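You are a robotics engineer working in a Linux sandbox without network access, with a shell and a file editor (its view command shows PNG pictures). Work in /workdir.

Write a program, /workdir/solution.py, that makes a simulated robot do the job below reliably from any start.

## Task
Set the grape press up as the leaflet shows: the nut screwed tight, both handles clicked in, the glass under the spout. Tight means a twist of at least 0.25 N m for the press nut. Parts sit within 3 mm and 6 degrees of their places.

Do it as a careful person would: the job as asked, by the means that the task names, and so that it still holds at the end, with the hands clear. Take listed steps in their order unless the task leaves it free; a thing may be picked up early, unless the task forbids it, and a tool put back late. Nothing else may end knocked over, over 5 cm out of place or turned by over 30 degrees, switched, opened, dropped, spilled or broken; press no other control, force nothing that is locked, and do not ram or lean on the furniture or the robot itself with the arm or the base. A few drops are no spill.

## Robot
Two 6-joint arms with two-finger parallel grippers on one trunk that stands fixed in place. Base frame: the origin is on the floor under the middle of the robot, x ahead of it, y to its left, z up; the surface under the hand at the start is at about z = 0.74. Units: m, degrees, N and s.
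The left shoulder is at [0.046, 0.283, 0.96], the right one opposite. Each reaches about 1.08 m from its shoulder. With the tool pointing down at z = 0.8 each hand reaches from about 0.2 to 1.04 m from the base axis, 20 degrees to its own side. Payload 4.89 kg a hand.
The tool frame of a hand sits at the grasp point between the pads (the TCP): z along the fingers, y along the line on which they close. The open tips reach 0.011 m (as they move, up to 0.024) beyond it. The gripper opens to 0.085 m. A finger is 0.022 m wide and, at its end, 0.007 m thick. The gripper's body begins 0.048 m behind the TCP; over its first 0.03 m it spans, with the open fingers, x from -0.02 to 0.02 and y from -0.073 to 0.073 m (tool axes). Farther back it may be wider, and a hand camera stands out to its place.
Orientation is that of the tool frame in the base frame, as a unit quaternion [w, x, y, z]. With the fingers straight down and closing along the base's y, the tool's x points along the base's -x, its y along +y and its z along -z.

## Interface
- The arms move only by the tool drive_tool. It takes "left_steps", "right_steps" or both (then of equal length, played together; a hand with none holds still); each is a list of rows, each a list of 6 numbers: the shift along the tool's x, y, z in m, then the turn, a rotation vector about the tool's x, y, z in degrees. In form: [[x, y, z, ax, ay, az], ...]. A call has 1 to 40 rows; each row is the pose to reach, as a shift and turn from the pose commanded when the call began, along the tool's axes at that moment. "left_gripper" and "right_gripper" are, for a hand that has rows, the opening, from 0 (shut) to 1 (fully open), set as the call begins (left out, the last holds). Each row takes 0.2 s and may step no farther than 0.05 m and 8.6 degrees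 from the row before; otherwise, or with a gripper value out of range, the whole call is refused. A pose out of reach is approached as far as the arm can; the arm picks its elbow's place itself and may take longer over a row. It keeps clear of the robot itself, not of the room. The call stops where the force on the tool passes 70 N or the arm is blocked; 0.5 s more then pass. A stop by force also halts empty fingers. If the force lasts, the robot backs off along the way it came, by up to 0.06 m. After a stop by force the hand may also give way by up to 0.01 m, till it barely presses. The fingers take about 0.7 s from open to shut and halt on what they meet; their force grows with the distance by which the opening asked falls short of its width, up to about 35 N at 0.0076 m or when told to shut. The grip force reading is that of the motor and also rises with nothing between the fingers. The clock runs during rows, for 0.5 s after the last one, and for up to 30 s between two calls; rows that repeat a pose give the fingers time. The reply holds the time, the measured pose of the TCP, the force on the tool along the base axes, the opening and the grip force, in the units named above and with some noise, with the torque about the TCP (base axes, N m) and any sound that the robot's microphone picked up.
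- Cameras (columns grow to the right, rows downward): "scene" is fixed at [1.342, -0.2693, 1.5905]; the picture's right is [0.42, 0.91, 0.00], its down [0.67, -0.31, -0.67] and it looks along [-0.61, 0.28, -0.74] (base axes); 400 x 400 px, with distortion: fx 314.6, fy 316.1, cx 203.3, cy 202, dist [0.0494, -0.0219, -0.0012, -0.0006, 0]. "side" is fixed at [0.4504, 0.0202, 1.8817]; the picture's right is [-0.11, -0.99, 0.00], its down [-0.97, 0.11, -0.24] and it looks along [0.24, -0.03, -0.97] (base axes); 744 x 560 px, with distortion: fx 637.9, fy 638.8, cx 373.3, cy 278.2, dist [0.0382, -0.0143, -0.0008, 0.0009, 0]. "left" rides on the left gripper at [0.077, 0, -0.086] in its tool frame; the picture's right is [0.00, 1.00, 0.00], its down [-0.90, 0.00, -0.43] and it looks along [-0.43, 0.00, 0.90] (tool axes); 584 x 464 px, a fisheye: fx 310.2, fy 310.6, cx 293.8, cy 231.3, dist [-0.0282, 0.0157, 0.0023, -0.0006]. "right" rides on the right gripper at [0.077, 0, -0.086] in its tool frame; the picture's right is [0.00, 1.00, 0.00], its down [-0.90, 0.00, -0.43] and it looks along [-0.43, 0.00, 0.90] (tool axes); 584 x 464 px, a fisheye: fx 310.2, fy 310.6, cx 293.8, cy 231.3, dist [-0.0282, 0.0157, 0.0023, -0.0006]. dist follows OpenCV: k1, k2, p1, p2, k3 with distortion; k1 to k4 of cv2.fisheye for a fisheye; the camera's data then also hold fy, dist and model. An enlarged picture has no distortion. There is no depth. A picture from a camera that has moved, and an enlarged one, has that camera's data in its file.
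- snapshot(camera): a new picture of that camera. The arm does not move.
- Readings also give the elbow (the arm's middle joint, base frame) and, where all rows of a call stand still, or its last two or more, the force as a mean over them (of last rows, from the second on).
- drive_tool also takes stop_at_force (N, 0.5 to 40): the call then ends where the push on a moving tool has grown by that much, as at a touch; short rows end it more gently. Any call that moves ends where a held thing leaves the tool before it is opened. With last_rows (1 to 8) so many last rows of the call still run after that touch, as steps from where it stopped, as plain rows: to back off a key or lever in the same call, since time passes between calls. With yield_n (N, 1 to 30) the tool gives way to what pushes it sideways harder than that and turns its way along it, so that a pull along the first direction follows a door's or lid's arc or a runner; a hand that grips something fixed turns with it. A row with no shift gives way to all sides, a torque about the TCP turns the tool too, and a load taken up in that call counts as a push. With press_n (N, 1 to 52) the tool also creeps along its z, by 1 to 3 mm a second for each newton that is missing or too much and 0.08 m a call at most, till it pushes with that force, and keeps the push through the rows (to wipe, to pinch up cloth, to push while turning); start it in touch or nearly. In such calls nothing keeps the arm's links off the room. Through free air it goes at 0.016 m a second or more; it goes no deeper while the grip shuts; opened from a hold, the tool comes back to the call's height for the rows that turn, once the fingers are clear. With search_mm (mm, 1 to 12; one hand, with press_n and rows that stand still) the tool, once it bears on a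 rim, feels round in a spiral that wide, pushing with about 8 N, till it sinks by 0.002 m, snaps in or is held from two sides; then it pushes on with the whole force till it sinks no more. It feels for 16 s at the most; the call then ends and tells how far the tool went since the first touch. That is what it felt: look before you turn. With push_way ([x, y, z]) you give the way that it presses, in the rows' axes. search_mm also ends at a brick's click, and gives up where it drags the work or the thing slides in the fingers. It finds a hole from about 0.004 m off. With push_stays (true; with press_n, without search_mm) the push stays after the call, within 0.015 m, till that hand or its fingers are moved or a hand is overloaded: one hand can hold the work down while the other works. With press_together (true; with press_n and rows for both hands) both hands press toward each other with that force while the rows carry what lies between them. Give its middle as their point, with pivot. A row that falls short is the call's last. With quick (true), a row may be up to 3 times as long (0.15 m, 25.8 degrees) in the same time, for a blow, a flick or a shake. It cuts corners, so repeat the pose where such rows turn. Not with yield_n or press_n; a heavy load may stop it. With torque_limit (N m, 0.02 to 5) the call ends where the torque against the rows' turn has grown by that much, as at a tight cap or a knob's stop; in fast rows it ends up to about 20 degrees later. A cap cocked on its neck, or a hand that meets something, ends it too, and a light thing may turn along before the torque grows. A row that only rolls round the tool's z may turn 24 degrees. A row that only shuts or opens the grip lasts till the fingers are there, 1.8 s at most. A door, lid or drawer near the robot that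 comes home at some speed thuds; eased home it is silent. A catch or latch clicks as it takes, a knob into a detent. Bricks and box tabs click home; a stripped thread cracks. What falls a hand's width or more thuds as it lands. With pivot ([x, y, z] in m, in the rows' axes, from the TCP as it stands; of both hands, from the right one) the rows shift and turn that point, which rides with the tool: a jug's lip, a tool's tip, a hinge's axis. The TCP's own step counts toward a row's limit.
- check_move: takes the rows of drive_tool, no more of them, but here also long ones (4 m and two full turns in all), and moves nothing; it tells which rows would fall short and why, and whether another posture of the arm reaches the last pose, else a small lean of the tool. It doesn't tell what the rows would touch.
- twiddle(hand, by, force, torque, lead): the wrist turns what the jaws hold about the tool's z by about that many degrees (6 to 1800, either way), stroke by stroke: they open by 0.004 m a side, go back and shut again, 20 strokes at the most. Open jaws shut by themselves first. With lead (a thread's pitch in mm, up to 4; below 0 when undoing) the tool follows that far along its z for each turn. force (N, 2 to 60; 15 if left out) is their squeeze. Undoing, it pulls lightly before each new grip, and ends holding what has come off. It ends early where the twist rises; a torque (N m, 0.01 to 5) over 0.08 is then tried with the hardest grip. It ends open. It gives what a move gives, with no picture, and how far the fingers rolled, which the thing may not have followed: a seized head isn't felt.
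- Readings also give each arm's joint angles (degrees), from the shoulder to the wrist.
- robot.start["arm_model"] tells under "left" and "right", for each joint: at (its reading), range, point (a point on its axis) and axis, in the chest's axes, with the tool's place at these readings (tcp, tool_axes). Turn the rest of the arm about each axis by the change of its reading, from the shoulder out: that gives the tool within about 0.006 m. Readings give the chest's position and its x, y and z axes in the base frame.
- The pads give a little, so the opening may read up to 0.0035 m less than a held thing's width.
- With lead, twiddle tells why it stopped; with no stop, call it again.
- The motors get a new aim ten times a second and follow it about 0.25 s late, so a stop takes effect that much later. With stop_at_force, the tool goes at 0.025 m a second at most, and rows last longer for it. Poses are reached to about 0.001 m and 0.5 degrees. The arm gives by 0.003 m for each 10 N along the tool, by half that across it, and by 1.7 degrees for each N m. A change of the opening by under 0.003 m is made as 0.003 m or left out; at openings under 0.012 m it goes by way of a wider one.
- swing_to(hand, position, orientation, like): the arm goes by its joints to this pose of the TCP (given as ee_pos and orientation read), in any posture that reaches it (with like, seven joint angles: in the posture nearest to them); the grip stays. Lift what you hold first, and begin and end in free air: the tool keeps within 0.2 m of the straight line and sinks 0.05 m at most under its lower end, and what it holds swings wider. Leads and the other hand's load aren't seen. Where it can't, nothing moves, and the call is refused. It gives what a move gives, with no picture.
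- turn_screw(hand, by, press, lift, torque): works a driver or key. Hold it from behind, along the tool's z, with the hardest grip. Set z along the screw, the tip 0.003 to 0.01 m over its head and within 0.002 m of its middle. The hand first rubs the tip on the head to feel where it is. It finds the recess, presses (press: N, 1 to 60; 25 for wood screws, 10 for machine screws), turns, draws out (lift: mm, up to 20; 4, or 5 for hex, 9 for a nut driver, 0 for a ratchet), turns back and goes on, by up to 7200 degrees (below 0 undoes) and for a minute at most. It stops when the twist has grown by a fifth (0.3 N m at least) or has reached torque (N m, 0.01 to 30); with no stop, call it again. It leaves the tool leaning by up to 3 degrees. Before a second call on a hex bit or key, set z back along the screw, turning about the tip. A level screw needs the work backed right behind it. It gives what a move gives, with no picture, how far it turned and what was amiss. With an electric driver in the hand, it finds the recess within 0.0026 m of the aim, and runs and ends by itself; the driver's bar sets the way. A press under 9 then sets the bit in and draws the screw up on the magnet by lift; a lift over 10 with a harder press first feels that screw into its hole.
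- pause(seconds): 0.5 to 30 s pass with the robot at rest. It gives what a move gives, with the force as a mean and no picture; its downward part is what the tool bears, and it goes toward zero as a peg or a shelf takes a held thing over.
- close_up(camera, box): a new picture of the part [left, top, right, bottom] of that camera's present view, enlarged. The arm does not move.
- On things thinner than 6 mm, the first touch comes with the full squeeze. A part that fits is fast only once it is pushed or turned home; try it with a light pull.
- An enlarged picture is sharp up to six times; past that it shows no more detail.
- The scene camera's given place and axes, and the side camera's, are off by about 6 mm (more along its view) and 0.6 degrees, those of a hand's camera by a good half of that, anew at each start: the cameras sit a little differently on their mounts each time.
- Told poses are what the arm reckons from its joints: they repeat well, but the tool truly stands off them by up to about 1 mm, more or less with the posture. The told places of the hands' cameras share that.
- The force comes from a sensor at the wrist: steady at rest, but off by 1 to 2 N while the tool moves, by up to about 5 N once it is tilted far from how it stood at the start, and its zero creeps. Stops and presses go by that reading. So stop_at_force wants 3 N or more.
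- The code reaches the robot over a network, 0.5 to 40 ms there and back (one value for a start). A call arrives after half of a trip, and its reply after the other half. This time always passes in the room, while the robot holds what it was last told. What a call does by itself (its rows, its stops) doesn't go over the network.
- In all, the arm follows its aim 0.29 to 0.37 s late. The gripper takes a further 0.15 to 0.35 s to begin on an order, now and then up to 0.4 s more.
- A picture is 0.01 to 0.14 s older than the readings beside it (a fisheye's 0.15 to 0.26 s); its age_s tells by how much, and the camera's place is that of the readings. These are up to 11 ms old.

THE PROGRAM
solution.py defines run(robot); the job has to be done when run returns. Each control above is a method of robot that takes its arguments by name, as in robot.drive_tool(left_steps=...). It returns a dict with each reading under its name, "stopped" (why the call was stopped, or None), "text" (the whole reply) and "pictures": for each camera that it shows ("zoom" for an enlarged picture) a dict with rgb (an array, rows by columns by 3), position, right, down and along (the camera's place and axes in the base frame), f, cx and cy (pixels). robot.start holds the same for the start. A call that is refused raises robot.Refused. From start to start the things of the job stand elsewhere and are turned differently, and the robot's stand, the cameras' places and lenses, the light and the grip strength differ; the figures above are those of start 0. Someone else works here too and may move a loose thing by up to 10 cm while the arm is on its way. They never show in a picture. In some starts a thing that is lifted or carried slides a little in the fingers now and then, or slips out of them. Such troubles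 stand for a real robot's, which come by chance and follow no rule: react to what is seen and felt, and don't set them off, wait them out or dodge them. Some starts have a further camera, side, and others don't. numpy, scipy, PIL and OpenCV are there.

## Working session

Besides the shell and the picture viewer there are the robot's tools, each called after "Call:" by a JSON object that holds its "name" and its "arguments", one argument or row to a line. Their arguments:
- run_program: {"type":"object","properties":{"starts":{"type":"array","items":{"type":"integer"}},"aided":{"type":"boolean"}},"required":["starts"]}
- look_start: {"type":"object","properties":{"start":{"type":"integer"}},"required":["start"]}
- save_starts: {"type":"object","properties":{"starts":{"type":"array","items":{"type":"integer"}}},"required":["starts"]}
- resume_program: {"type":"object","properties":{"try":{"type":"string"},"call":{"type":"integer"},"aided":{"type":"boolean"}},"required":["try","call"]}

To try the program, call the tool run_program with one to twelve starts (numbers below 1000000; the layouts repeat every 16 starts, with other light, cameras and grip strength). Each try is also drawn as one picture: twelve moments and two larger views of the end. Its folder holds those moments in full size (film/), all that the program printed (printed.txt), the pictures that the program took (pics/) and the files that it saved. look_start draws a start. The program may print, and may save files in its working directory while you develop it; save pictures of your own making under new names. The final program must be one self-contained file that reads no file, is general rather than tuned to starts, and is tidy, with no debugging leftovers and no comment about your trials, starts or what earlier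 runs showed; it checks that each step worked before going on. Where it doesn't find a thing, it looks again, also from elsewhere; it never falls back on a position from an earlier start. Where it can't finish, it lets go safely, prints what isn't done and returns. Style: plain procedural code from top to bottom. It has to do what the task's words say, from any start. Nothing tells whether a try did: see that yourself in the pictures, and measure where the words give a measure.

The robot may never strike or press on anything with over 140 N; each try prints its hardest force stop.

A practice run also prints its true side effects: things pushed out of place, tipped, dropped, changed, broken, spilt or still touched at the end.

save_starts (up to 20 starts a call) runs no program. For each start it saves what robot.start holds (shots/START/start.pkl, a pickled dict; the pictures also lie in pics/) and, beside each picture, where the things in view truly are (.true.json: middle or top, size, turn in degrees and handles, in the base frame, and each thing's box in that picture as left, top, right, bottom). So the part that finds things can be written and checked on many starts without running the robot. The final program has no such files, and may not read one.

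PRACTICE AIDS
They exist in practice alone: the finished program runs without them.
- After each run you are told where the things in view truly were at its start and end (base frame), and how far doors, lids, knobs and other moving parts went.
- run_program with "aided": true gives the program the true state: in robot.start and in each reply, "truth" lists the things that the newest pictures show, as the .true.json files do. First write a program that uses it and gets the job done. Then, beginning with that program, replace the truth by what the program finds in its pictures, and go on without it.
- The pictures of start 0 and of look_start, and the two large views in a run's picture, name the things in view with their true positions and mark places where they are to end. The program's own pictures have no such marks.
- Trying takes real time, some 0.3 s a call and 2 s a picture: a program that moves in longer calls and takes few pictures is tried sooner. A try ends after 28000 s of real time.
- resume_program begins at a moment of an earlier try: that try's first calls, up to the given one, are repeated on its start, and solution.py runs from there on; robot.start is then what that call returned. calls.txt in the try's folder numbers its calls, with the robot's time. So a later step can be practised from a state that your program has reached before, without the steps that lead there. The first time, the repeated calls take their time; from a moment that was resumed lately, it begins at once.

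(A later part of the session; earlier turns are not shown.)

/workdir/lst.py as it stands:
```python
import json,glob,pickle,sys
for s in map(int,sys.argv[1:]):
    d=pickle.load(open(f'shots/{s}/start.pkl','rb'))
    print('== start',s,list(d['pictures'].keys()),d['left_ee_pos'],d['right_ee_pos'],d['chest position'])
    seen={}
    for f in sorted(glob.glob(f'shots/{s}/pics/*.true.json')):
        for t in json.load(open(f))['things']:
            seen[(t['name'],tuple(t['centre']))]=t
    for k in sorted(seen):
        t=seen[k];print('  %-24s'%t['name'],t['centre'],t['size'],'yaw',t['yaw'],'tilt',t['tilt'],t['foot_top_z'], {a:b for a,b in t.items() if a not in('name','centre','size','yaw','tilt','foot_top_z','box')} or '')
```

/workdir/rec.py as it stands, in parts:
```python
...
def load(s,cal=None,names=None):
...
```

```bash
cd /workdir && cat src/45_search.py src/50_arm.py
```

```text
# ---------------------------------------------------------------- searching pictures for things

BINS = 8
LEVEL = 0.005


def thin_edges(view, mask):
    """The pixels on a picture's edges, the edges' directions there and their strengths from 0 to 1."""
    xx, xy, yy = (cv2.GaussianBlur((a * b).sum(2), (0, 0), 1.0)
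                  for a, b in ((view.dx, view.dx), (view.dx, view.dy), (view.dy, view.dy)))
    size = np.hypot(xx - yy, 2 * xy) ** 0.5
    angle = 0.5 * np.arctan2(2 * xy, xx - yy)
    normal = np.dstack([np.cos(angle), np.sin(angle)])
    pixels = np.indices(size.shape, np.float32)[::-1].transpose(1, 2, 0)
    beside = np.maximum(*(cv2.remap(size, pixels + side * normal, None, cv2.INTER_LINEAR) for side in BOTH))
    around = cv2.dilate(size, np.ones((9, 9), np.uint8))
    keep = (mask > 0) & (size >= beside) & (size > 0.6 * view.floor) & (size > 0.3 * around)
    return pixels[keep], normal[keep][:, ::-1] * (1, -1), size[keep] ** 2 / (size[keep] ** 2 + (1.5 * view.floor) ** 2)


def open_ground(view, things):
    """A mask of the pixels that neither the fingers nor these things cover."""
    mask = np.zeros(view.rgb.shape[:2], np.uint8)
    mask[4:-4, 4:-4] = 1
    for triangles in [view.screens] + [apply(thing.pose, thing.model.triangles) for thing in things]:
        ahead = (apply(inverse(view.camera), triangles)[..., 2] > 0.02).all(1)
        for corners in project(view, triangles[ahead]).astype(np.int32):
            cv2.fillConvexPoly(mask, corners, 0)
    return cv2.erode(mask, np.ones((7, 7), np.uint8))


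def edge_volume(views, low, high, cell, covers=()):
    """How well the views agree on a level edge, by height, direction and place within a box."""
    shape = np.ceil((high - low)[:2] / cell).astype(int)
    heights = np.arange(low[2], high[2] + LEVEL, LEVEL)
    total = np.zeros((len(heights), BINS, *shape), np.float32)
    seen = np.zeros((len(heights), 1, *shape), np.float32)
    places = np.indices(shape).transpose(1, 2, 0) * cell + low[:2]
    for view in views:
        mask = open_ground(view, covers)
        pixels, tangents, strength = thin_edges(view, mask)
        way = on_level(view, pixels + tangents, low[2]) - on_level(view, pixels, low[2])
        bins = np.arctan2(way[:, 1], way[:, 0]) * BINS / np.pi
        for level, height in enumerate(heights):
            cells = np.round((on_level(view, pixels, height) - low)[:, :2] / cell).astype(int)
            inside = ((cells >= 0) & (cells < shape)).all(1)
            marks = np.zeros((BINS, *shape), np.float32)
            for near in (np.floor(bins), np.floor(bins) + 1):
                share = strength * np.minimum(1.4 * (1 - np.abs(bins - near)), 1)
                np.maximum.at(marks, (near[inside].astype(int) % BINS, *cells[inside].T), share[inside].astype(np.float32))
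            marks = np.array([np.minimum(2.2 * cv2.GaussianBlur(mark, (0, 0), 1.0), 1) for mark in marks])
            total[level] += np.maximum(marks - 0.5 * np.roll(marks, BINS // 2, 0), 0)
            at = project(view, np.dstack([places, np.full(shape, height)])).astype(np.float32)
            seen[level] += cv2.remap(mask, at, None, cv2.INTER_NEAREST)
    return Record(marks=(200 * total / (seen + 0.4)).astype(np.uint16), low=low, cell=cell)


def top_outline(model, axes, count):
    """Points and directions on the nearly level edges that the model, turned so, shows from above."""
    above = Record(camera=frame((0, 0, 3), turn((180, 0, 0))), f=8000, centre=np.array([1000, 1000]),
                   rgb=np.empty((2000, 2000, 0)), screens=np.zeros((0, 3, 3)))
    points, directions = edge_points(above, model, frame(axes=axes), 30 * count)
    chosen = np.linspace(0, len(points) - 1, count).astype(int)
    return points[chosen], directions[chosen]


def footprint(volume, model, pose, scale):
    """The outline in the volume's cells of the model at this pose, scaled about its middle."""
    corners = apply(pose, model.middle + scale * (model.corners - model.middle))
    return cv2.convexHull(np.round((corners - volume.low)[:, 1::-1] / volume.cell).astype(np.int32))


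def best_matches(volume, kind, floors, count):
    """The poses of a kind, resting at one of the floors' heights, that match the volume best."""
    levels, _, rows, columns = volume.marks.shape
    border = int(2 * kind.model.radius / volume.cell) + 2
    marks = np.pad(volume.marks, ((0, 0), (0, 0), (border, border + 1), (border, 0))).reshape(levels, BINS, -1)
    width = columns + border
    best, winner, poses = np.zeros(rows * width, np.uint16), np.zeros(rows * width, np.uint16), []
    step = np.degrees(1.7 * volume.cell / kind.model.radius)
    leans = [(np.eye(3), floor) for floor in floors]
    leans += [(turn((0, 0, way)) @ turn((lean, 0, 0)) @ turn((0, 0, -way)), min(floors))
              for lean in kind.leans for way in range(0, 360, 45)]
    for rest, first, last in kind.rests:
        points, directions = top_outline(kind.model, rest, 64)
        for yaw, (lean, floor) in product(np.arange(first, last, step), leans):
            axes = turn((0, 0, yaw)) @ lean @ rest
            pose = frame(-axes @ kind.model.middle * (1, 1, 0) + (floor - (kind.model.corners @ axes[2]).min()) * UP, axes)
            at, way = apply(pose, points), directions @ axes.T
            offsets = (np.round(at[:, :2] / volume.cell).astype(int) + border) @ (width, 1)
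            heights = np.round((at[:, 2] - volume.low[2]) / LEVEL).astype(int)
            bins = np.round(np.arctan2(way[:, 1], way[:, 0]) * BINS / np.pi).astype(int) % BINS
            score = np.zeros(rows * width, np.uint16)
            for height, direction, offset in zip(heights, bins, offsets):
                if 0 <= height < levels:
                    score += marks[height, direction, offset:offset + len(score)]
            winner[score > best] = len(poses)
            np.maximum(best, score, out=best)
            poses.append(pose)
    best, winner = best.reshape(rows, width)[:, :columns].copy(), winner.reshape(rows, width)
    matches = []
    for _ in range(count):
        row, column = np.unravel_index(best.argmax(), best.shape)
        matches.append(shift(*(volume.low[:2] + volume.cell * np.array([row, column]))) @ poses[winner[row, column]])
        cv2.fillConvexPoly(best, footprint(volume, kind.model, matches[-1], 0.6 if kind.model.radius < 0.1 else 0.1), 0)
        cv2.circle(best, (int(column), int(row)), 4, 0, -1)
    return matches


def erase(volume, thing):
    """Take a thing's own edges out of the volume."""
    volume.marks *= cv2.fillConvexPoly(np.ones(volume.marks.shape[2:], np.uint8), footprint(volume, thing.model, thing.pose, 1), 0)


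def views_of(views, model, pose):
    return [view for view in views if in_picture(view, project(view, apply(pose, model.middle)), -20).any()
            or model.radius > 0.1]


def best_fit(views, kind, start, reach):
    """The thing of this kind near start, tried also in the poses that look much the same."""
    spread = (5, 5, 5, 10, 10, 10) if kind.leans else (9, 9, 1, 0.2, 0.2, 5)
    views = views_of(views, kind.model, start)
    thing = Record(kind=kind, model=kind.model, pose=start, support=0)
    for twin in [np.eye(4), *kind.twins]:
        pose = fit_pose(views, kind.model, start @ twin, reach, spread)
        borne = support(views, kind.model, pose)
        if borne > thing.support:
            thing.pose, thing.support = pose, borne
        if thing.support < 0.6 * kind.least:
            break
    return thing


def pick_out(views, volume, kind, floors, count, others):
    """Up to count things of a kind that the views bear out and that don't run into the others."""
    fits = [best_fit(views, kind, match, 2 * volume.cell) for match in best_matches(volume, kind, floors, 8 + 4 * count)]
    found = []
    for thing in sorted(fits, key=lambda thing: -thing.support):
        if len(found) < count and thing.support > kind.least and not any(
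                overlap(thing, other) for other in [*others, *found]):
            found.append(thing)
    return found


def overlap(thing, other):
    """Whether a good share of the thing lies within the other's box."""
    local = apply(inverse(other.pose) @ thing.pose, thing.model.skin)
    inside = np.min([depth_outside(bulk, apply(inverse(bulk.pose), local)) for bulk in other.model.bulks], 0)
    return (inside < (2 * MM if other.model is thing.model else -2 * MM)).mean() > 0.2
# ---------------------------------------------------------------- the arms

FULLY_OPEN = 0.085
LINK_RADIUS = 0.065


def make_arm(job, name):
    """An arm with its lengths, taken from the robot's own model of it."""
    start = job.robot.start
    model, picture = start["arm_model"][name], start["pictures"][name]
    chest = frame(start["chest position"], np.array(start["chest axes"]).T)
    base, shoulder, _, elbow, housing, knuckle, flange = apply(chest, model["point"])
    across, tcp = chest[:3, :3] @ model["axis"][1], apply(chest, model["tcp"])
    way = unit(tcp - flange)
    wrist = tcp + way * ((knuckle - tcp) @ way)
    return Record(job=job, name=name, side=np.sign(base[1]), base=base, offset=(wrist - base) @ across,
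                  upper=np.linalg.norm(np.cross(elbow - shoulder, across)),
                  fore=np.linalg.norm(np.cross(housing - elbow, across)),
                  link=np.linalg.norm(wrist - knuckle), length=np.linalg.norm(tcp - wrist),
                  lens=(picture["f"], np.array([picture["cx"], picture["cy"]]), np.array(picture["rgb"].shape[1::-1])),
                  mount=inverse(tool_pose(start, name)) @ camera_pose(picture), correction=np.eye(4),
                  aim=tool_pose(start, name), opening=FULLY_OPEN, held=None, grasp=None)


def tool_pose(reply, name):
    w, x, y, z = reply[name + "_orientation"]
    return frame(reply[name + "_ee_pos"], Rotation.from_quat([x, y, z, w]).as_matrix())


def reading(arm, what):
    return np.array(arm.job.reply[f"{arm.name}_{what}"])


def other_arm(arm):
    return next(other for other in arm.job.arms if other is not arm)


def wrist_frame(arm, place, way):
    """The wrist's place, the directions along and across the arm, and that of the wrist's middle link."""
    wrist = place - arm.length * way
    out = wrist - arm.base
    azimuth = np.arctan2(out[1], out[0]) - np.arcsin(np.clip(arm.offset / np.hypot(out[0], out[1]), -1, 1))
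    ahead, across = np.array([np.cos(azimuth), np.sin(azimuth), 0]), np.array([-np.sin(azimuth), np.cos(azimuth), 0])
    return wrist, ahead, across, unit(np.cross(way, across))


def rolled(arm, place, way, roll):
    """The tool's pose for a place, a direction of the fingers and an angle of the last joint."""
    back = -turn(way * roll) @ wrist_frame(arm, place, way)[3]
    return frame(place, np.array([back, np.cross(way, back), way]).T)


def posture(arm, pose):
    """The last joint's angle, points along the links, and how easy the pose is (below 0: out of reach)."""
    way = pose[:3, 2]
    wrist, ahead, across, link = wrist_frame(arm, pose[:3, 3], way)
    knuckle = wrist - arm.link * link
    housing = knuckle - arm.offset * across
    span = np.linalg.norm(housing - arm.base)
    line = (housing - arm.base) / span
    part = min((span ** 2 + arm.upper ** 2 - arm.fore ** 2) / (2 * span), arm.upper)
    elbow = arm.base + part * line + np.sqrt(arm.upper ** 2 - part ** 2) * np.cross(line, across)
    roll = float(np.degrees(np.arctan2(pose[:3, 1] @ link, -pose[:3, 0] @ link)))
    ease = min((arm.upper + arm.fore - 0.012 - span) / 0.06, (170 - abs(roll)) / 20,
               (65 - abs(angle_between(way, across) - 90)) / 25, (wrist[0] - 0.27) / 0.06, (span - 0.2) / 0.06, 1)
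    chain = np.array([elbow, housing, knuckle, wrist, wrist + 0.06 * way])
    return Record(roll=roll, ease=ease, links=np.linspace(chain[:-1], chain[1:], 6).reshape(-1, 3))


def hand_at(arm):
    return gripper(round(arm.opening / MM))


def obstacles(arm, *ignored):
    """All that is known to stand about, with the other hand."""
    other = other_arm(arm)
    skip = [id(thing) for thing in (arm.held, *ignored)]
    return [thing for thing in arm.job.things if id(thing) not in skip and thing.pose is not None] + [
        Record(model=hand_at(other), pose=other.aim)]


def room(arm, pose, skin, things, limit):
    """The free room round the arm with these points on its tool, up to limit; below 0 if it can't stand so."""
    stance = posture(arm, pose)
    if stance.ease < 0:
        return -1.0
    other = other_arm(arm)
    apart = np.linalg.norm(stance.links[:, None] - posture(other, other.aim).links, axis=2).min() - 2 * LINK_RADIUS
    limit = min(limit, apart, clearance(stance.links, things, limit + LINK_RADIUS) - LINK_RADIUS)
    return clearance(apply(pose, skin), things, limit) if limit > 0 else limit


def carried_skin(arm):
    """Points on the hand and on what it holds, in the tool's frame."""
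    skin = hand_at(arm).skin[::3]
    return np.concatenate([skin, apply(arm.grasp, arm.held.model.skin[::2])]) if arm.held else skin


def straight(start, end, step=0.04, angle=7.5):
    """Poses along the straight way from start to end."""
    change = difference(end, start)
    count = int(max(np.linalg.norm(change[:3]) / step, np.degrees(np.linalg.norm(change[3:])) / angle)) + 1
    return [nudged(start, change * (k + 1) / count) for k in range(count)]


def sweep(arm, start, end):
    """Poses along a straight line on which the last joint turns evenly, and so stays within its range."""
    first, last = posture(arm, start).roll, posture(arm, end).roll
    lean = turn_vector(swing(start[:3, 2], end[:3, 2]))
    count = 1
    while True:
        poses = [rolled(arm, start[:3, 3] + (end - start)[:3, 3] * share, turn(lean * share) @ start[:3, 2],
                        first + (last - first) * share) for share in np.linspace(0, 1, count + 1)]
        steps = np.array([difference(b, a) for a, b in zip(poses, poses[1:])])
        excess = max(np.linalg.norm(steps[:, :3], axis=1).max() / 0.04, np.linalg.norm(steps[:, 3:], axis=1).max() / 0.135)
        if excess <= 1 or count > 150:
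            return poses[1:]
        count = int(count * excess) + 1


def route(arm, goal):
    """The lowest way to goal that stays in reach and clear of everything, or None."""
    things, skin = obstacles(arm), carried_skin(arm)
    ends = (arm.aim, goal)
    rooms = [max(room(arm, end, skin, things, 0.03), 0) for end in ends]

    def free(pose):
        need = min(0.025, *(0.7 * near + 0.2 * np.linalg.norm((pose - end)[:3, 3]) for near, end in zip(rooms, ends)))
        return room(arm, pose, skin, things, need + MM) >= need

    def above(end, height, pull, upright):
        place = end[:3, 3] + pull * unit((arm.base - end[:3, 3]) * (1, 1, 0))
        place[2] = max(place[2], height)
        return rolled(arm, place, -UP if upright else end[:3, 2], posture(arm, end).roll)

    for upright, pull in product((False, True), (0, 0.05, 0.11, 0.18)):
        for height in TABLE_HEIGHT + np.array([0, 0.13, 0.19, 0.25, 0.3, 0.35, 0.41]):
            stops = [arm.aim, above(arm.aim, height, pull, upright), above(goal, height, pull, upright), goal]
            legs = [sweep(arm, a, b) for a, b in zip(stops, stops[1:]) if not np.allclose(a, b, atol=1e-4)]
            poses = [pose for leg in legs for pose in leg + leg[-1:]]
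            if all(free(pose) for pose in poses[::-4]) and all(free(pose) for pose in poses):
                return poses
    return None


def drive(arm, poses, opening=None, **options):
    """Lead the tool through the poses, in as many calls as they need; returns why it stopped, or None."""
    job = arm.job
    if opening is not None:
        options[arm.name + "_gripper"] = float(np.clip(opening / FULLY_OPEN, 0, 1))
    while poses:
        rows = []
        for pose in poses[:40]:
            step = inverse(arm.aim) @ pose
            row = np.r_[step[:3, 3], turn_vector(step[:3, :3])]
            if np.linalg.norm(row[3:]) > 170:
                break
            rows.append(row.round(6).tolist())
        job.reply = job.robot.drive_tool(**{arm.name + "_steps": rows}, **options)
        last, poses = poses[len(rows) - 1], poses[len(rows):]
        measured = tool_pose(job.reply, arm.name)
        error = difference(measured, last)
        astray = np.linalg.norm(error[:3]) > 2 * MM or np.linalg.norm(error[3:]) > 0.02
        arm.aim = measured if job.reply["stopped"] or astray else nudged(last, 0.25 * error)
        arm.opening = float(np.clip(reading(arm, "grip_width"), 0, FULLY_OPEN))
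        if arm.held:
            arm.held.pose = measured @ arm.grasp
        if job.reply["stopped"]:
            return job.reply["stopped"]
    return None


def glide(arm, poses, opening=None):
    """Move through free air and come to rest."""
    end = poses[-1] if poses else arm.aim
    stopped = drive(arm, poses + [end] * 2, opening)
    if stopped or np.linalg.norm((arm.aim - end)[:3, 3]) > 0.01:
        raise RuntimeError(f"the {arm.name} arm didn't get there: {stopped}")


def travel(arm, goal, opening=None):
    poses = route(arm, goal)
    if poses is None:
        raise RuntimeError(f"there is no free way for the {arm.name} arm")
    glide(arm, poses, opening)


def park(arm):
    goal = rolled(arm, np.array([0.45, 0.52 * arm.side, TABLE_HEIGHT + 0.33]), -UP, 0)
    if np.linalg.norm((goal - arm.aim)[:3, 3]) > 0.01:
        travel(arm, goal)


# ---------------------------------------------------------------- the hand cameras

def look(arm, centre=None, radius=None):
    """A view enlarged on the ball round centre; without one, on all that the fingers leave free."""
    focal, middle, size = arm.lens
    pixel, half = np.array([middle[0], 0.32 * size[1]]), 0.32 * size[1]
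    if centre is not None:
        local = apply(inverse(arm.aim @ arm.mount @ arm.correction), centre)
        pixel = middle + focal * np.radians(angle_between(local, UP)) * unit(local[:2])
        half = np.clip(focal * np.arctan(radius / np.linalg.norm(local)), 50, 170)
    pixel = np.clip(pixel, half, size - 1 - half)
    box = [int(round(edge)) for edge in np.r_[pixel - half, pixel + half]]
    view = make_view(arm.job.robot.close_up(camera=arm.name, box=box)["pictures"]["zoom"])
    view.tool = frame(reading(arm, "ee_pos"), view.camera[:3, :3] @ arm.mount[:3, :3].T)
    view.camera = view.tool @ arm.mount @ arm.correction
    view.screens = apply(view.tool, hand_at(arm).screens)
    return view


def vantage(arm, target, distance, azimuth, slant):
    """The tool's pose from which its camera sees target along azimuth, slant degrees from the vertical."""
    axes = turn((0, 0, azimuth)) @ turn((0, 180 + 12 - slant, 0))
    sight = axes @ turn((0, -12, 0)) @ UP
    return frame(target - distance * sight - axes @ arm.mount[:3, 3], axes)


def vantages(arm, target, distance, slants, count):
    """Some free poses for looking at target that differ as much as they can, in the order of their rolls."""
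    things, skin = obstacles(arm), carried_skin(arm)
    poses = [vantage(arm, target, distance, azimuth, slant) for azimuth in range(-180, 180, 30) for slant in slants]
    poses = [pose for pose in poses if posture(arm, pose).ease > 0.3 and room(arm, pose, skin, things, 0.03) > 0.025]
    apart = np.array([[np.linalg.norm(difference(a, b)[3:]) for b in poses] for a in poses])
    chosen = [int(np.argmin([abs(posture(arm, pose).roll) for pose in poses]))] if poses else []
    while len(chosen) < min(count, len(poses)):
        chosen.append(int(apart[chosen].min(0).argmax()))
    return sorted((poses[k] for k in chosen), key=lambda pose: posture(arm, pose).roll)
```

```bash
cd /workdir && cat x_rec.py d1.py dev.py rec.py build.py; ls; ls runs
```

```text
import pickle, time
def truth_pose(t):
    return frame([*t['centre'][:2], TABLE_HEIGHT], turn((0, 0, t['yaw'])))

def run(robot):
    np.set_printoptions(suppress=True, linewidth=200)
    job = Record(robot=robot, reply=robot.start, things=[Record(model=TABLE, pose=shift(z=TABLE_HEIGHT))])
    job.arms = [make_arm(job, n) for n in ('left', 'right')]
    truth = robot.start['truth']
    truth = truth['things'] if isinstance(truth, dict) else truth
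    pt = [t for t in truth if t['name'] == 'grape press'][0]
    press = truth_pose(pt) @ shift(-0.035)
    job.things.append(Record(model=PRESS, pose=press))
    job.things.append(Record(model=LEAFLET, pose=frame([0.83, 0.2, TABLE_HEIGHT])))
    pics = []
    real = robot.close_up
    class R: pass
    proxy = R(); proxy.drive_tool = robot.drive_tool; proxy.start = robot.start
    def close_up(**k):
        r = real(**k); p = dict(r['pictures']['zoom']); p['truth'] = r.get('truth'); p['hand'] = k['camera']
        p['tool'] = tool_pose(job.reply, k['camera']); p['joints'] = job.reply[k['camera'] + '_joint angles']
        p['mount'] = [a.mount for a in job.arms if a.name == k['camera']][0]; pics.append(p); return r
    proxy.close_up = close_up; job.robot = proxy
    def shot(arm, name, *a):
        look(arm, *a); pics[-1]['name'] = name
    for arm in job.arms: park(arm)
    for arm in job.arms[::-1]:
        s = arm.side
        for x in (0.6,):
            travel(arm, vantage(arm, np.array([x + 0.06, 0.03 * s, TABLE_HEIGHT + 0.1]), 0.42, 0, 12)); shot(arm, 'find')
        c = apply(press, [0.02, 0, 0.11])
        for p in vantages(arm, c, 0.3, (12, 32, 55), 6):
            try:
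                travel(arm, p); shot(arm, 'press', c, 0.125)
            except RuntimeError as e: print(arm.name, e)
        for x, y in ((0.47, 0.2), (0.62, 0.2), (0.77, 0.2), (0.77, 0.36), (0.62, 0.36), (0.47, 0.36)):
            try:
                goal = next(g for g in (vantage(arm, np.array([x + 0.07, pt['centre'][1] + s * y, TABLE_HEIGHT]), 0.39, 0, sl) for sl in (12, 17, 22, 27, 32)) if posture(arm, g).ease > 0.2)
                travel(arm, goal); shot(arm, 'survey')
            except RuntimeError as e: print(arm.name, x, y, e)
        park(arm)
    print(job.reply['time'])
    pickle.dump(pics, open('pics.pkl', 'wb'))
from rec import *
KINDS=[
make_kind('half round board',HALF_BOARD,2,leans=(10,20)),
make_kind('thrust plate',PLATE,1,((0,0,0,1),),(9,17)),
make_kind('press nut',NUT,1,((0,0,0,180),),(12,25)),
make_kind('stand',STAND,2,((0,0,0,1),)),
make_kind('notched block',BLOCK,4,((0,0,0,180),),(10,),[spin(x=a) for a in (90,180,270)]),
make_kind('press handle',HANDLE,2,((0,90,0,360),),(18,),[spin(x=180)]),
make_kind('brass grate',HOLDER,1,((0,0,0,180),),least=0.3),
make_kind('tasting glass',GLASS,1,((0,0,0,1),),(12,25),least=0.3)]
KB=make_kind('parts board',BOARD,2,((0,0,0,180),))
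KL=make_kind('press leaflet',LEAFLET,1,((0,0,-30,30),))
KP=make_kind('grape press',PRESS,1,least=0.1)
cal=pickle.load(open('cal.pkl','rb'))
def truths(V):
    T={}
    for v in V:
        for t in v.truth: T[t['name'],tuple(t['centre'])]=t
    return list(T.values())
def rep(things,T):
    for th in things:
        m=apply(th.pose,th.model.middle);c=[(np.linalg.norm((m-tt['centre'])[:2]),i) for i,tt in enumerate(T) if th.kind.name in tt['name']]
        d,i=min(c) if c else (9,0)
        bad=(d>0.004 or abs(angle_between(th.pose[:3,2],UP)-T[i]['tilt'])>9) and th.kind.name not in('stand','press leaflet')
        print('%s %.2f%s'%(th.kind.name.split()[-1],th.support,' !![%s d=%.0f tilt %s]'%(show(th.pose),d*1000,T[i]['tilt']) if bad else ''),end='; ')
if __name__=='__main__':
  for s in map(int,sys.argv[1:]):
    t=time.time();V=load(s,cal,names=['survey','find']);T=truths(V);F=[v for v in V if v.name=='find'];V=[v for v in V if v.name=='survey'];print('\n==',s)
    for v in F:
        v.camera=v.tool@v.mount
        vol=edge_volume([v],np.array([0.35,-0.35,0.74]),np.array([1.0,0.35,0.89]),0.004)
        th=pick_out([v],vol,KP,(0.74,),1,[])
        print('press %.2f'%th[0].support,(difference(th[0].pose,true_press(v))*K).round(0)[[0,1,5]],end='; ')
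    press=Record(model=PRESS,pose=cal[s,'left'][1]);py=press.pose[1,3]
    lo,hi=np.array([0.34,py-0.55,0.74]),np.array([1.1,py+0.55,0.81])
    vol=edge_volume(V,lo,hi,0.003,[press])
    big=pick_out(V,vol,KL,(0.74,),1,[press]);boards=pick_out(V,vol,KB,(0.74,),2,[press]+big);rep(big+boards,T)
    vol=edge_volume(V,lo,hi,0.002,[press]+big);found=[]
    for k in KINDS:
        new=pick_out(V,vol,k,(0.74,0.752),k.count,[press]+big+boards+found)
        for th in new: erase(vol,th)
        found+=new;rep(new,T)
        if len(new)<k.count: print('MISSING',k.name,end='; ')
    print('%.1f s'%(time.time()-t),flush=True)
    pickle.dump([(th.kind.name,th.pose) for th in big+boards+found],open(f'found{s}.pkl','wb'))
import glob,pickle,sys,time
for f in sorted(glob.glob('/workdir/src/*.py')): exec(compile(open(f).read(),f,'exec'))
from mont import mont
def overlay(view,items,flip=True,label='',count=900,scale=1):
    im=cv2.cvtColor(np.clip(view.rgb,0,255).astype(np.uint8),cv2.COLOR_RGB2BGR)
    if scale!=1: im=cv2.resize(im,None,fx=scale,fy=scale,interpolation=cv2.INTER_CUBIC if scale>1 else cv2.INTER_AREA)
    cols=[(0,255,0),(255,0,0),(255,0,255),(255,255,0),(0,0,255),(0,255,255)]
    for k,(m,pose) in enumerate(items):
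        try: pts,d=edge_points(view,m,pose,count)
        except Exception as e: continue
        for u in (project(view,apply(pose,pts))+0.5)*scale-0.5:
            x,y=int(round(u[0])),int(round(u[1])); im[y:y+1,x:x+1]=cols[k%6]
            if scale>=1: im[y:y+2,x:x+2]=cols[k%6]
    if flip: im=im[::-1,::-1].copy()
    cv2.putText(im,label,(5,20),0,0.6,(0,255,0),2)
    return im
def show(pose): return '%s yaw %.2f tilt %.2f'%(np.round(pose[:3,3]*1000,1),heading(pose[:3,0]),angle_between(pose[:3,2],UP))
from dev import *
np.set_printoptions(suppress=True,linewidth=200)
def load(s,cal=None,names=None):
    P=pickle.load(open(glob.glob(f'/workdir/runs/0[01][09]_start{s}/pics.pkl')[0],'rb'));V=[]
    for p in P:
        if names and p['name'] not in names: continue
        v=make_view(p);v.name=p['name'];v.hand=p['hand'];v.truth=p['truth'];v.mount=p['mount']
        v.tool=frame(p['tool'][:3,3],v.camera[:3,:3]@v.mount[:3,:3].T);v.camera=v.tool@v.mount
        if cal: v.camera=v.camera@cal[s,v.hand][0]
        v.screens=apply(v.tool,gripper(85).screens);V.append(v)
    return V
def true_press(v):
    t=[t for t in v.truth if t['name']=='grape press'][0]
    return frame([*t['centre'][:2],0.74],turn((0,0,t['yaw'])))@shift(-0.035)
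K=[1e3,1e3,1e3,57.3,57.3,57.3]
import sys,glob
s=''.join(open(f).read().rstrip('\n')+'\n\n\n' for f in sorted(glob.glob('/workdir/src/*.py')))
for f in sys.argv[1:]: s+=open(f).read().rstrip('\n')+'\n\n\n'
open('/workdir/solution.py','w').write(s.rstrip('\n')+'\n')
ba.py
build.py
c1.py
c2.pkl
c2.py
c3.py
cal.pkl
cal0.pkl
d1.py
d2.py
d3.py
d4.py
dev.py
found0.pkl
found1.pkl
found10.pkl
found11.pkl
found12.pkl
found13.pkl
found14.pkl
found15.pkl
found2.pkl
found3.pkl
found4.pkl
found5.pkl
found6.pkl
found7.pkl
found8.pkl
found9.pkl
lst.py
m1.pkl
m1.py
m2.py
m3.py
m4.pkl
m4.py
m5.py
meas.py
mont.py
o1.txt
o2.txt
pfit.py
pics
rec.py
runs
shots
solution.py
src
start0
tri.py
v
x_base.py
x_rec.py
002_start0
003_start0
004_start0
005_start0
006_start0
007_start0
008_start0
008_start6
009_start0
009_start1
009_start2
009_start3
009_start4
009_start5
009_start6
009_start7
010_start10
010_start11
010_start12
010_start13
010_start14
010_start15
010_start8
010_start9
```

View /workdir/start0/pics/000_side.png

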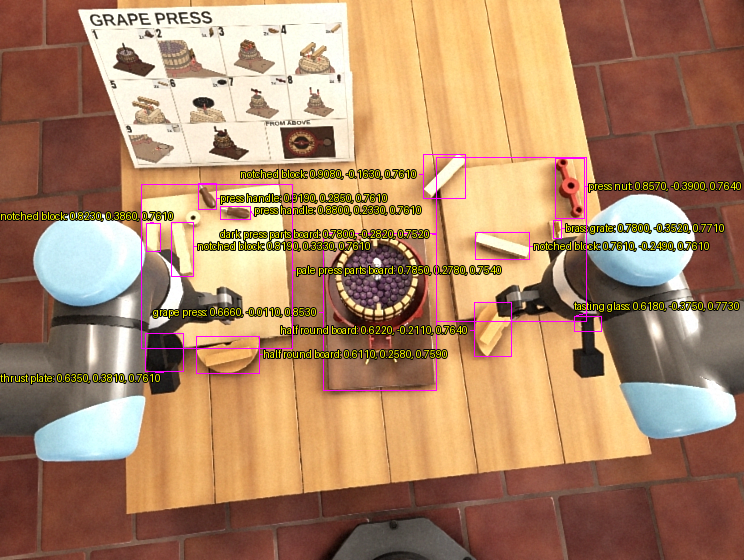

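```bash
cd /workdir && ls v | head -80; python lst.py 0; python lst.py 6; python lst.py 13; ls runs/009_start0; cat runs/009_start0/printed.txt | head
```

```text
a.png
b.png
c.png
d.png
e.png
s0.png
s6.png
== start 0 ['scene', 'right', 'left', 'side'] [0.6131, 0.2289, 1.1131] [0.5823, -0.2161, 1.1032] [0.0, 0.0, 0.9599]
  brass grate              [0.78, -0.352, 0.771] [0.004, 0.028, 0.038] yaw -90.0 tilt 0 [0.752, 0.79] 
  dark press parts board   [0.78, -0.282, 0.752] [0.26, 0.29, 0.024] yaw -90.0 tilt 0 [0.74, 0.764] 
  grape press              [0.666, -0.011, 0.853] [0.27, 0.19, 0.226] yaw 177.0 tilt 0 [0.74, 0.965] 
  half round board         [0.611, 0.258, 0.759] [0.113, 0.052, 0.028] yaw 96.0 tilt 13 [0.737, 0.782] 
  half round board         [0.622, -0.211, 0.764] [0.113, 0.052, 0.028] yaw -40.0 tilt 10 [0.74, 0.788] 
  notched block            [0.761, -0.249, 0.761] [0.096, 0.018, 0.018] yaw 66.0 tilt 0 [0.752, 0.77] 
  notched block            [0.819, 0.333, 0.761] [0.096, 0.018, 0.018] yaw -172.0 tilt 0 [0.752, 0.77] 
  notched block            [0.823, 0.386, 0.761] [0.096, 0.018, 0.018] yaw 0.0 tilt 0 [0.752, 0.77] 
  notched block            [0.908, -0.163, 0.761] [0.096, 0.018, 0.018] yaw 131.0 tilt 0 [0.752, 0.77] 
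  pale press parts board   [0.785, 0.278, 0.754] [0.26, 0.29, 0.028] yaw -89.0 tilt 0 [0.74, 0.768] 
  press handle             [0.88, 0.233, 0.761] [0.019, 0.019, 0.054] yaw 163.0 tilt 90 [0.751, 0.772] 
  press handle             [0.919, 0.285, 0.761] [0.019, 0.019, 0.054] yaw 116.0 tilt 90 [0.751, 0.772] 
  press nut                [0.857, -0.39, 0.764] [0.115, 0.03, 0.024] yaw -173.0 tilt 0 [0.752, 0.776] 
  tasting glass            [0.618, -0.375, 0.773] [0.054, 0.054, 0.052] yaw -168.0 tilt 25 [0.736, 0.81] 
  thrust plate             [0.635, 0.381, 0.761] [0.08, 0.08, 0.02] yaw -88.0 tilt 17 [0.74, 0.783] 
== start 6 ['scene', 'right', 'left', 'side'] [0.588, 0.3804, 1.0895] [0.6577, -0.2303, 1.0573] [-0.0, -0.0001, 0.9601]
  brass grate              [0.737, -0.262, 0.771] [0.004, 0.028, 0.038] yaw -90.0 tilt 0 [0.752, 0.79] 
  dark press parts board   [0.737, -0.192, 0.752] [0.26, 0.29, 0.024] yaw -90.0 tilt 0 [0.74, 0.764] 
  grape press              [0.73, 0.1, 0.853] [0.27, 0.19, 0.226] yaw -90.0 tilt 0 [0.74, 0.965] 
  half round board         [0.607, -0.129, 0.766] [0.113, 0.052, 0.028] yaw -147.0 tilt 0 [0.752, 0.78] 
  half round board         [0.621, 0.336, 0.766] [0.113, 0.052, 0.028] yaw -91.0 tilt 0 [0.752, 0.78] 
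  notched block            [0.707, -0.18, 0.761] [0.096, 0.018, 0.018] yaw 75.0 tilt 0 [0.752, 0.77] 
  notched block            [0.816, 0.47, 0.761] [0.096, 0.018, 0.018] yaw 145.0 tilt 0 [0.752, 0.77] 
  notched block            [0.854, -0.109, 0.761] [0.096, 0.018, 0.018] yaw 131.0 tilt 0 [0.752, 0.77] 
  notched block            [0.885, 0.295, 0.749] [0.096, 0.018, 0.018] yaw -101.0 tilt 90 [0.74, 0.758] 
  pale press parts board   [0.721, 0.392, 0.754] [0.26, 0.29, 0.028] yaw -91.0 tilt 0 [0.74, 0.768] 
  press handle             [0.795, 0.37, 0.761] [0.019, 0.019, 0.054] yaw 89.0 tilt 90 [0.751, 0.772] 
  press handle             [0.822, 0.318, 0.761] [0.019, 0.019, 0.054] yaw 76.0 tilt 90 [0.751, 0.772] 
  press nut                [0.9, -0.243, 0.758] [0.115, 0.03, 0.024] yaw -68.0 tilt 24 [0.733, 0.782] 
  tasting glass            [0.603, -0.26, 0.778] [0.054, 0.054, 0.052] yaw 37.0 tilt 0 [0.752, 0.804] 
  thrust plate             [0.619, 0.469, 0.762] [0.08, 0.08, 0.02] yaw -115.0 tilt 0 [0.752, 0.772] 
== start 13 ['scene', 'right', 'left', 'side'] [0.6099, 0.3584, 1.0708] [0.6051, -0.1518, 1.1061] [-0.0, 0.0, 0.9601]
  brass grate              [0.63, -0.252, 0.771] [0.004, 0.028, 0.038] yaw -90.0 tilt 0 [0.752, 0.79] 
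  dark press parts board   [0.63, -0.182, 0.752] [0.26, 0.29, 0.024] yaw -90.0 tilt 0 [0.74, 0.764] 
  grape press              [0.63, 0.1, 0.853] [0.27, 0.19, 0.226] yaw -90.0 tilt 0 [0.74, 0.965] 
  half round board         [0.447, 0.265, 0.76] [0.113, 0.052, 0.028] yaw 103.0 tilt 14 [0.736, 0.783] 
  half round board         [0.492, -0.092, 0.766] [0.113, 0.052, 0.028] yaw 89.0 tilt 0 [0.752, 0.78] 
  notched block            [0.668, 0.343, 0.761] [0.096, 0.018, 0.018] yaw -18.0 tilt 0 [0.752, 0.77] 
  notched block            [0.708, -0.138, 0.761] [0.096, 0.018, 0.018] yaw 158.0 tilt 0 [0.752, 0.77] 
  notched block            [0.77, -0.047, 0.76] [0.096, 0.018, 0.018] yaw -121.0 tilt 14 [0.74, 0.78] 
  notched block            [0.792, 0.302, 0.749] [0.096, 0.018, 0.018] yaw 97.0 tilt 90 [0.74, 0.758] 
  pale press parts board   [0.613, 0.394, 0.754] [0.26, 0.29, 0.028] yaw -88.0 tilt 0 [0.74, 0.768] 
  press handle             [0.578, 0.43, 0.761] [0.019, 0.019, 0.054] yaw -178.0 tilt 90 [0.752, 0.771] 
  press handle             [0.646, 0.438, 0.761] [0.019, 0.019, 0.054] yaw 161.0 tilt 90 [0.752, 0.771] 
  press leaflet            [0.928, 0.303, 0.873] [0.42, 0.193, 0.265] yaw -93.0 tilt 0 [0.74, 1.005] 
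  press nut                [0.75, -0.237, 0.764] [0.115, 0.03, 0.024] yaw -177.0 tilt 0 [0.752, 0.776] 
  tasting glass            [0.458, -0.246, 0.766] [0.054, 0.054, 0.052] yaw -109.0 tilt 0 [0.74, 0.792] 
  thrust plate             [0.446, 0.494, 0.758] [0.08, 0.08, 0.02] yaw 6.0 tilt 12 [0.739, 0.777] 
calls.txt
film
film.png
pics
pics.pkl
printed.txt
solution.py
96.9
```

```bash
cd /workdir && python - <<'E'
import pickle
s=pickle.load(open('shots/0/start.pkl','rb'))
print(s.keys())
m=s['arm_model']['left']
for k,v in m.items(): print(k,v)
print(s['text'][:1500])
E
ls runs/002_start0/pics runs/003_start0/pics | head -60; cat runs/009_start0/calls.txt | head -8; cat shots/0/pics/*side*.true.json | head -50
```

```text
dict_keys(['stopped', 'text', 'time', 'left_ee_pos', 'left_orientation', 'left_wrist_force', 'left_torque', 'left_grip_width', 'left_gripper_force', 'left_joint angles', 'left_elbow', 'right_ee_pos', 'right_orientation', 'right_wrist_force', 'right_torque', 'right_grip_width', 'right_gripper_force', 'right_joint angles', 'right_elbow', 'chest position', 'chest axes', 'pictures', 'arm_model'])
at [5.81, 10.62, 0.0, 82.69, 93.3, 90.0, 5.78]
range [[-170.0, 170.0], [-95.0, 112.0], [0.0, 0.0], [2.0, 164.0], [-66.0, 273.0], [-170.0, 170.0], [-175.0, 175.0]]
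point [[0.06, 0.42, 0.0], [0.046, 0.2827, 0.0], [0.046, 0.2827, 0.0], [0.1372, 0.4051, 0.4177], [0.5266, 0.3655, 0.395], [0.5137, 0.2392, 0.395], [0.6132, 0.229, 0.295]]
axis [[0.0, 0.0, -1.0], [0.1012, 0.9949, 0.0], [0.0, 0.0, 0.0], [0.1012, 0.9949, 0.0], [-0.1012, -0.9949, 0.0], [0.9949, -0.1012, -0.0004], [0.0004, 0.0, 1.0]]
slides [False, False, False, False, False, False, False]
tcp [0.6131, 0.229, 0.153]
tool_axes [[-1.0, 0.0005, 0.0004], [0.0005, 1.0, 0.0], [-0.0004, 0.0, -1.0]]
time: 0.0
left_ee_pos: [0.6131, 0.2289, 1.1131]
left_orientation: [0.0, 0.0, 1.0, 0.0]
left_wrist_force: [0.0, 0.0, 0.0]
left_torque: [0.0, 0.0, 0.0]
left_grip_width: 0.085
left_gripper_force: 0.0
left_joint angles: [5.8, 10.6, 0.0, 82.7, 93.3, 90.0, 5.8]
left_elbow: [0.1368, 0.4052, 1.3782]
right_ee_pos: [0.5823, -0.2161, 1.1032]
right_orientation: [0.0, 0.0, 1.0, 0.0]
right_wrist_force: [0.0, 0.0, 0.0]
right_torque: [0.0, 0.0, 0.0]
right_grip_width: 0.085
right_gripper_force: 0.1
right_joint angles: [7.5, 7.3, 0.0, 88.0, 95.3, 90.0, 7.5]
right_elbow: [0.1129, -0.4059, 1.3821]
chest position: [0.0, 0.0, 0.9599]
chest axes: [[1.0, 0.0, 0.0], [0.0, 1.0, 0.0], [0.0, 0.0, 1.0]]
runs/002_start0/pics:
000_left.json
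000_left.png
000_right.json
000_right.png
000_scene.json
000_scene.png
000_side.json
000_side.png
001_zoom.json
001_zoom.png
002_zoom.json
002_zoom.png
003_zoom.json
003_zoom.png
004_zoom.json
004_zoom.png
005_zoom.json
005_zoom.png
006_zoom.json
006_zoom.png
007_zoom.json
007_zoom.png
008_zoom.json
008_zoom.png

runs/003_start0/pics:
000_left.json
000_left.png
000_right.json
000_right.png
000_scene.json
000_scene.png
000_side.json
000_side.png
003_left.json
003_left.png
004_zoom.json
004_zoom.png
007_left.json
007_left.png
008_zoom.json
008_zoom.png
010_left.json
010_left.png
011_zoom.json
011_zoom.png
013_left.json
013_left.png
014_zoom.json
014_zoom.png
017_left.json
017_left.png
018_zoom.json
018_zoom.png
020_left.json
020_left.png
021_zoom.json
021_zoom.png
024_left.json
1 3.1 s drive_tool
2 6.2 s drive_tool
3 10.2 s drive_tool
4 10.2 s close_up
5 15.3 s drive_tool
6 17.0 s drive_tool
7 17.0 s close_up
8 20.5 s drive_tool
{"time_s": 0.0, "things": [{"name": "grape press", "centre": [0.666, -0.011, 0.853], "size": [0.27, 0.19, 0.226], "yaw": 177.0, "tilt": 0, "foot_top_z": [0.74, 0.965], "box": [323, 233, 436, 390]}, {"name": "half round board", "centre": [0.611, 0.258, 0.759], "size": [0.113, 0.052, 0.028], "yaw": 96.0, "tilt": 13, "foot_top_z": [0.737, 0.782], "box": [196, 336, 259, 373]}, {"name": "half round board", "centre": [0.622, -0.211, 0.764], "size": [0.113, 0.052, 0.028], "yaw": -40.0, "tilt": 10, "foot_top_z": [0.74, 0.788], "box": [474, 302, 511, 356]}, {"name": "notched block", "centre": [0.823, 0.386, 0.761], "size": [0.096, 0.018, 0.018], "yaw": 0.0, "tilt": 0, "foot_top_z": [0.752, 0.77], "box": [146, 223, 160, 251]}, {"name": "notched block", "centre": [0.761, -0.249, 0.761], "size": [0.096, 0.018, 0.018], "yaw": 66.0, "tilt": 0, "foot_top_z": [0.752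, 0.77], "box": [475, 232, 529, 259]}, {"name": "notched block", "centre": [0.819, 0.333, 0.761], "size": [0.096, 0.018, 0.018], "yaw": -172.0, "tilt": 0, "foot_top_z": [0.752, 0.77], "box": [171, 222, 193, 276]}, {"name": "notched block", "centre": [0.908, -0.163, 0.761], "size": [0.096, 0.018, 0.018], "yaw": 131.0, "tilt": 0, "foot_top_z": [0.752, 0.77], "box": [423, 154, 465, 198]}, {"name": "thrust plate", "centre": [0.635, 0.381, 0.761], "size": [0.08, 0.08, 0.02], "yaw": -88.0, "tilt": 17, "foot_top_z": [0.74, 0.783], "box": [145, 333, 183, 371]}, {"name": "brass grate", "centre": [0.78, -0.352, 0.771], "size": [0.004, 0.028, 0.038], "yaw": -90.0, "tilt": 0, "foot_top_z": [0.752, 0.79], "box": [553, 220, 561, 238]}, {"name": "tasting glass", "centre": [0.618, -0.375, 0.773], "size": [0.054, 0.054, 0.052], "yaw": -168.0, "tilt": 25, "foot_top_z": [0.736, 0.81], "box": [574, 316, 601, 331]}, {"name": "press nut", "centre": [0.857, -0.39, 0.764], "size": [0.115, 0.03, 0.024], "yaw": -173.0, "tilt": 0, "foot_top_z": [0.752, 0.776], "box": [555, 158, 584, 218]}, {"name": "press handle", "centre": [0.919, 0.285, 0.761], "size": [0.019, 0.019, 0.054], "yaw": 116.0, "tilt": 90, "foot_top_z": [0.751, 0.772], "box": [198, 183, 216, 209]}, {"name": "press handle", "centre": [0.88, 0.233, 0.761], "size": [0.019, 0.019, 0.054], "yaw": 163.0, "tilt": 90, "foot_top_z": [0.751, 0.772], "box": [220, 206, 250, 219]}, {"name": "pale press parts board", "centre": [0.785, 0.278, 0.754], "size": [0.26, 0.29, 0.028], "yaw": -89.0, "tilt": 0, "foot_top_z": [0.74, 0.768], "box": [141, 184, 292, 348]}, {"name": "dark press parts board", "centre": [0.78, -0.282, 0.752], "size": [0.26, 0.29, 0.024], "yaw": -90.0, "tilt": 0, "foot_top_z": [0.74, 0.764], "box": [436, 157, 586, 321]}]}
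```

```bash
cd /workdir && python mont.py v/a.png 4 0.4 runs/003_start0/pics/0{04,08,11,14,18,21}_zoom.png runs/002_start0/pics/00{1,2,3,4,5,6}_zoom.png; cat mont.py
```

```text
import sys,cv2,numpy as np
def mont(files,out,cols=2,scale=1.0):
    ims=[cv2.imread(f) if isinstance(f,str) else f for f in files]
    ims=[cv2.resize(i,None,fx=scale,fy=scale,interpolation=cv2.INTER_AREA if scale<1 else cv2.INTER_CUBIC) for i in ims]
    h=max(i.shape[0] for i in ims);w=max(i.shape[1] for i in ims)
    rows=(len(ims)+cols-1)//cols
    M=np.zeros((rows*h,cols*w,3),np.uint8)
    for k,i in enumerate(ims):
        M[k//cols*h:k//cols*h+i.shape[0],k%cols*w:k%cols*w+i.shape[1]]=i
    cv2.imwrite(out,M)
if __name__=='__main__':
    mont(sys.argv[4:],sys.argv[1],int(sys.argv[2]),float(sys.argv[3]))
```

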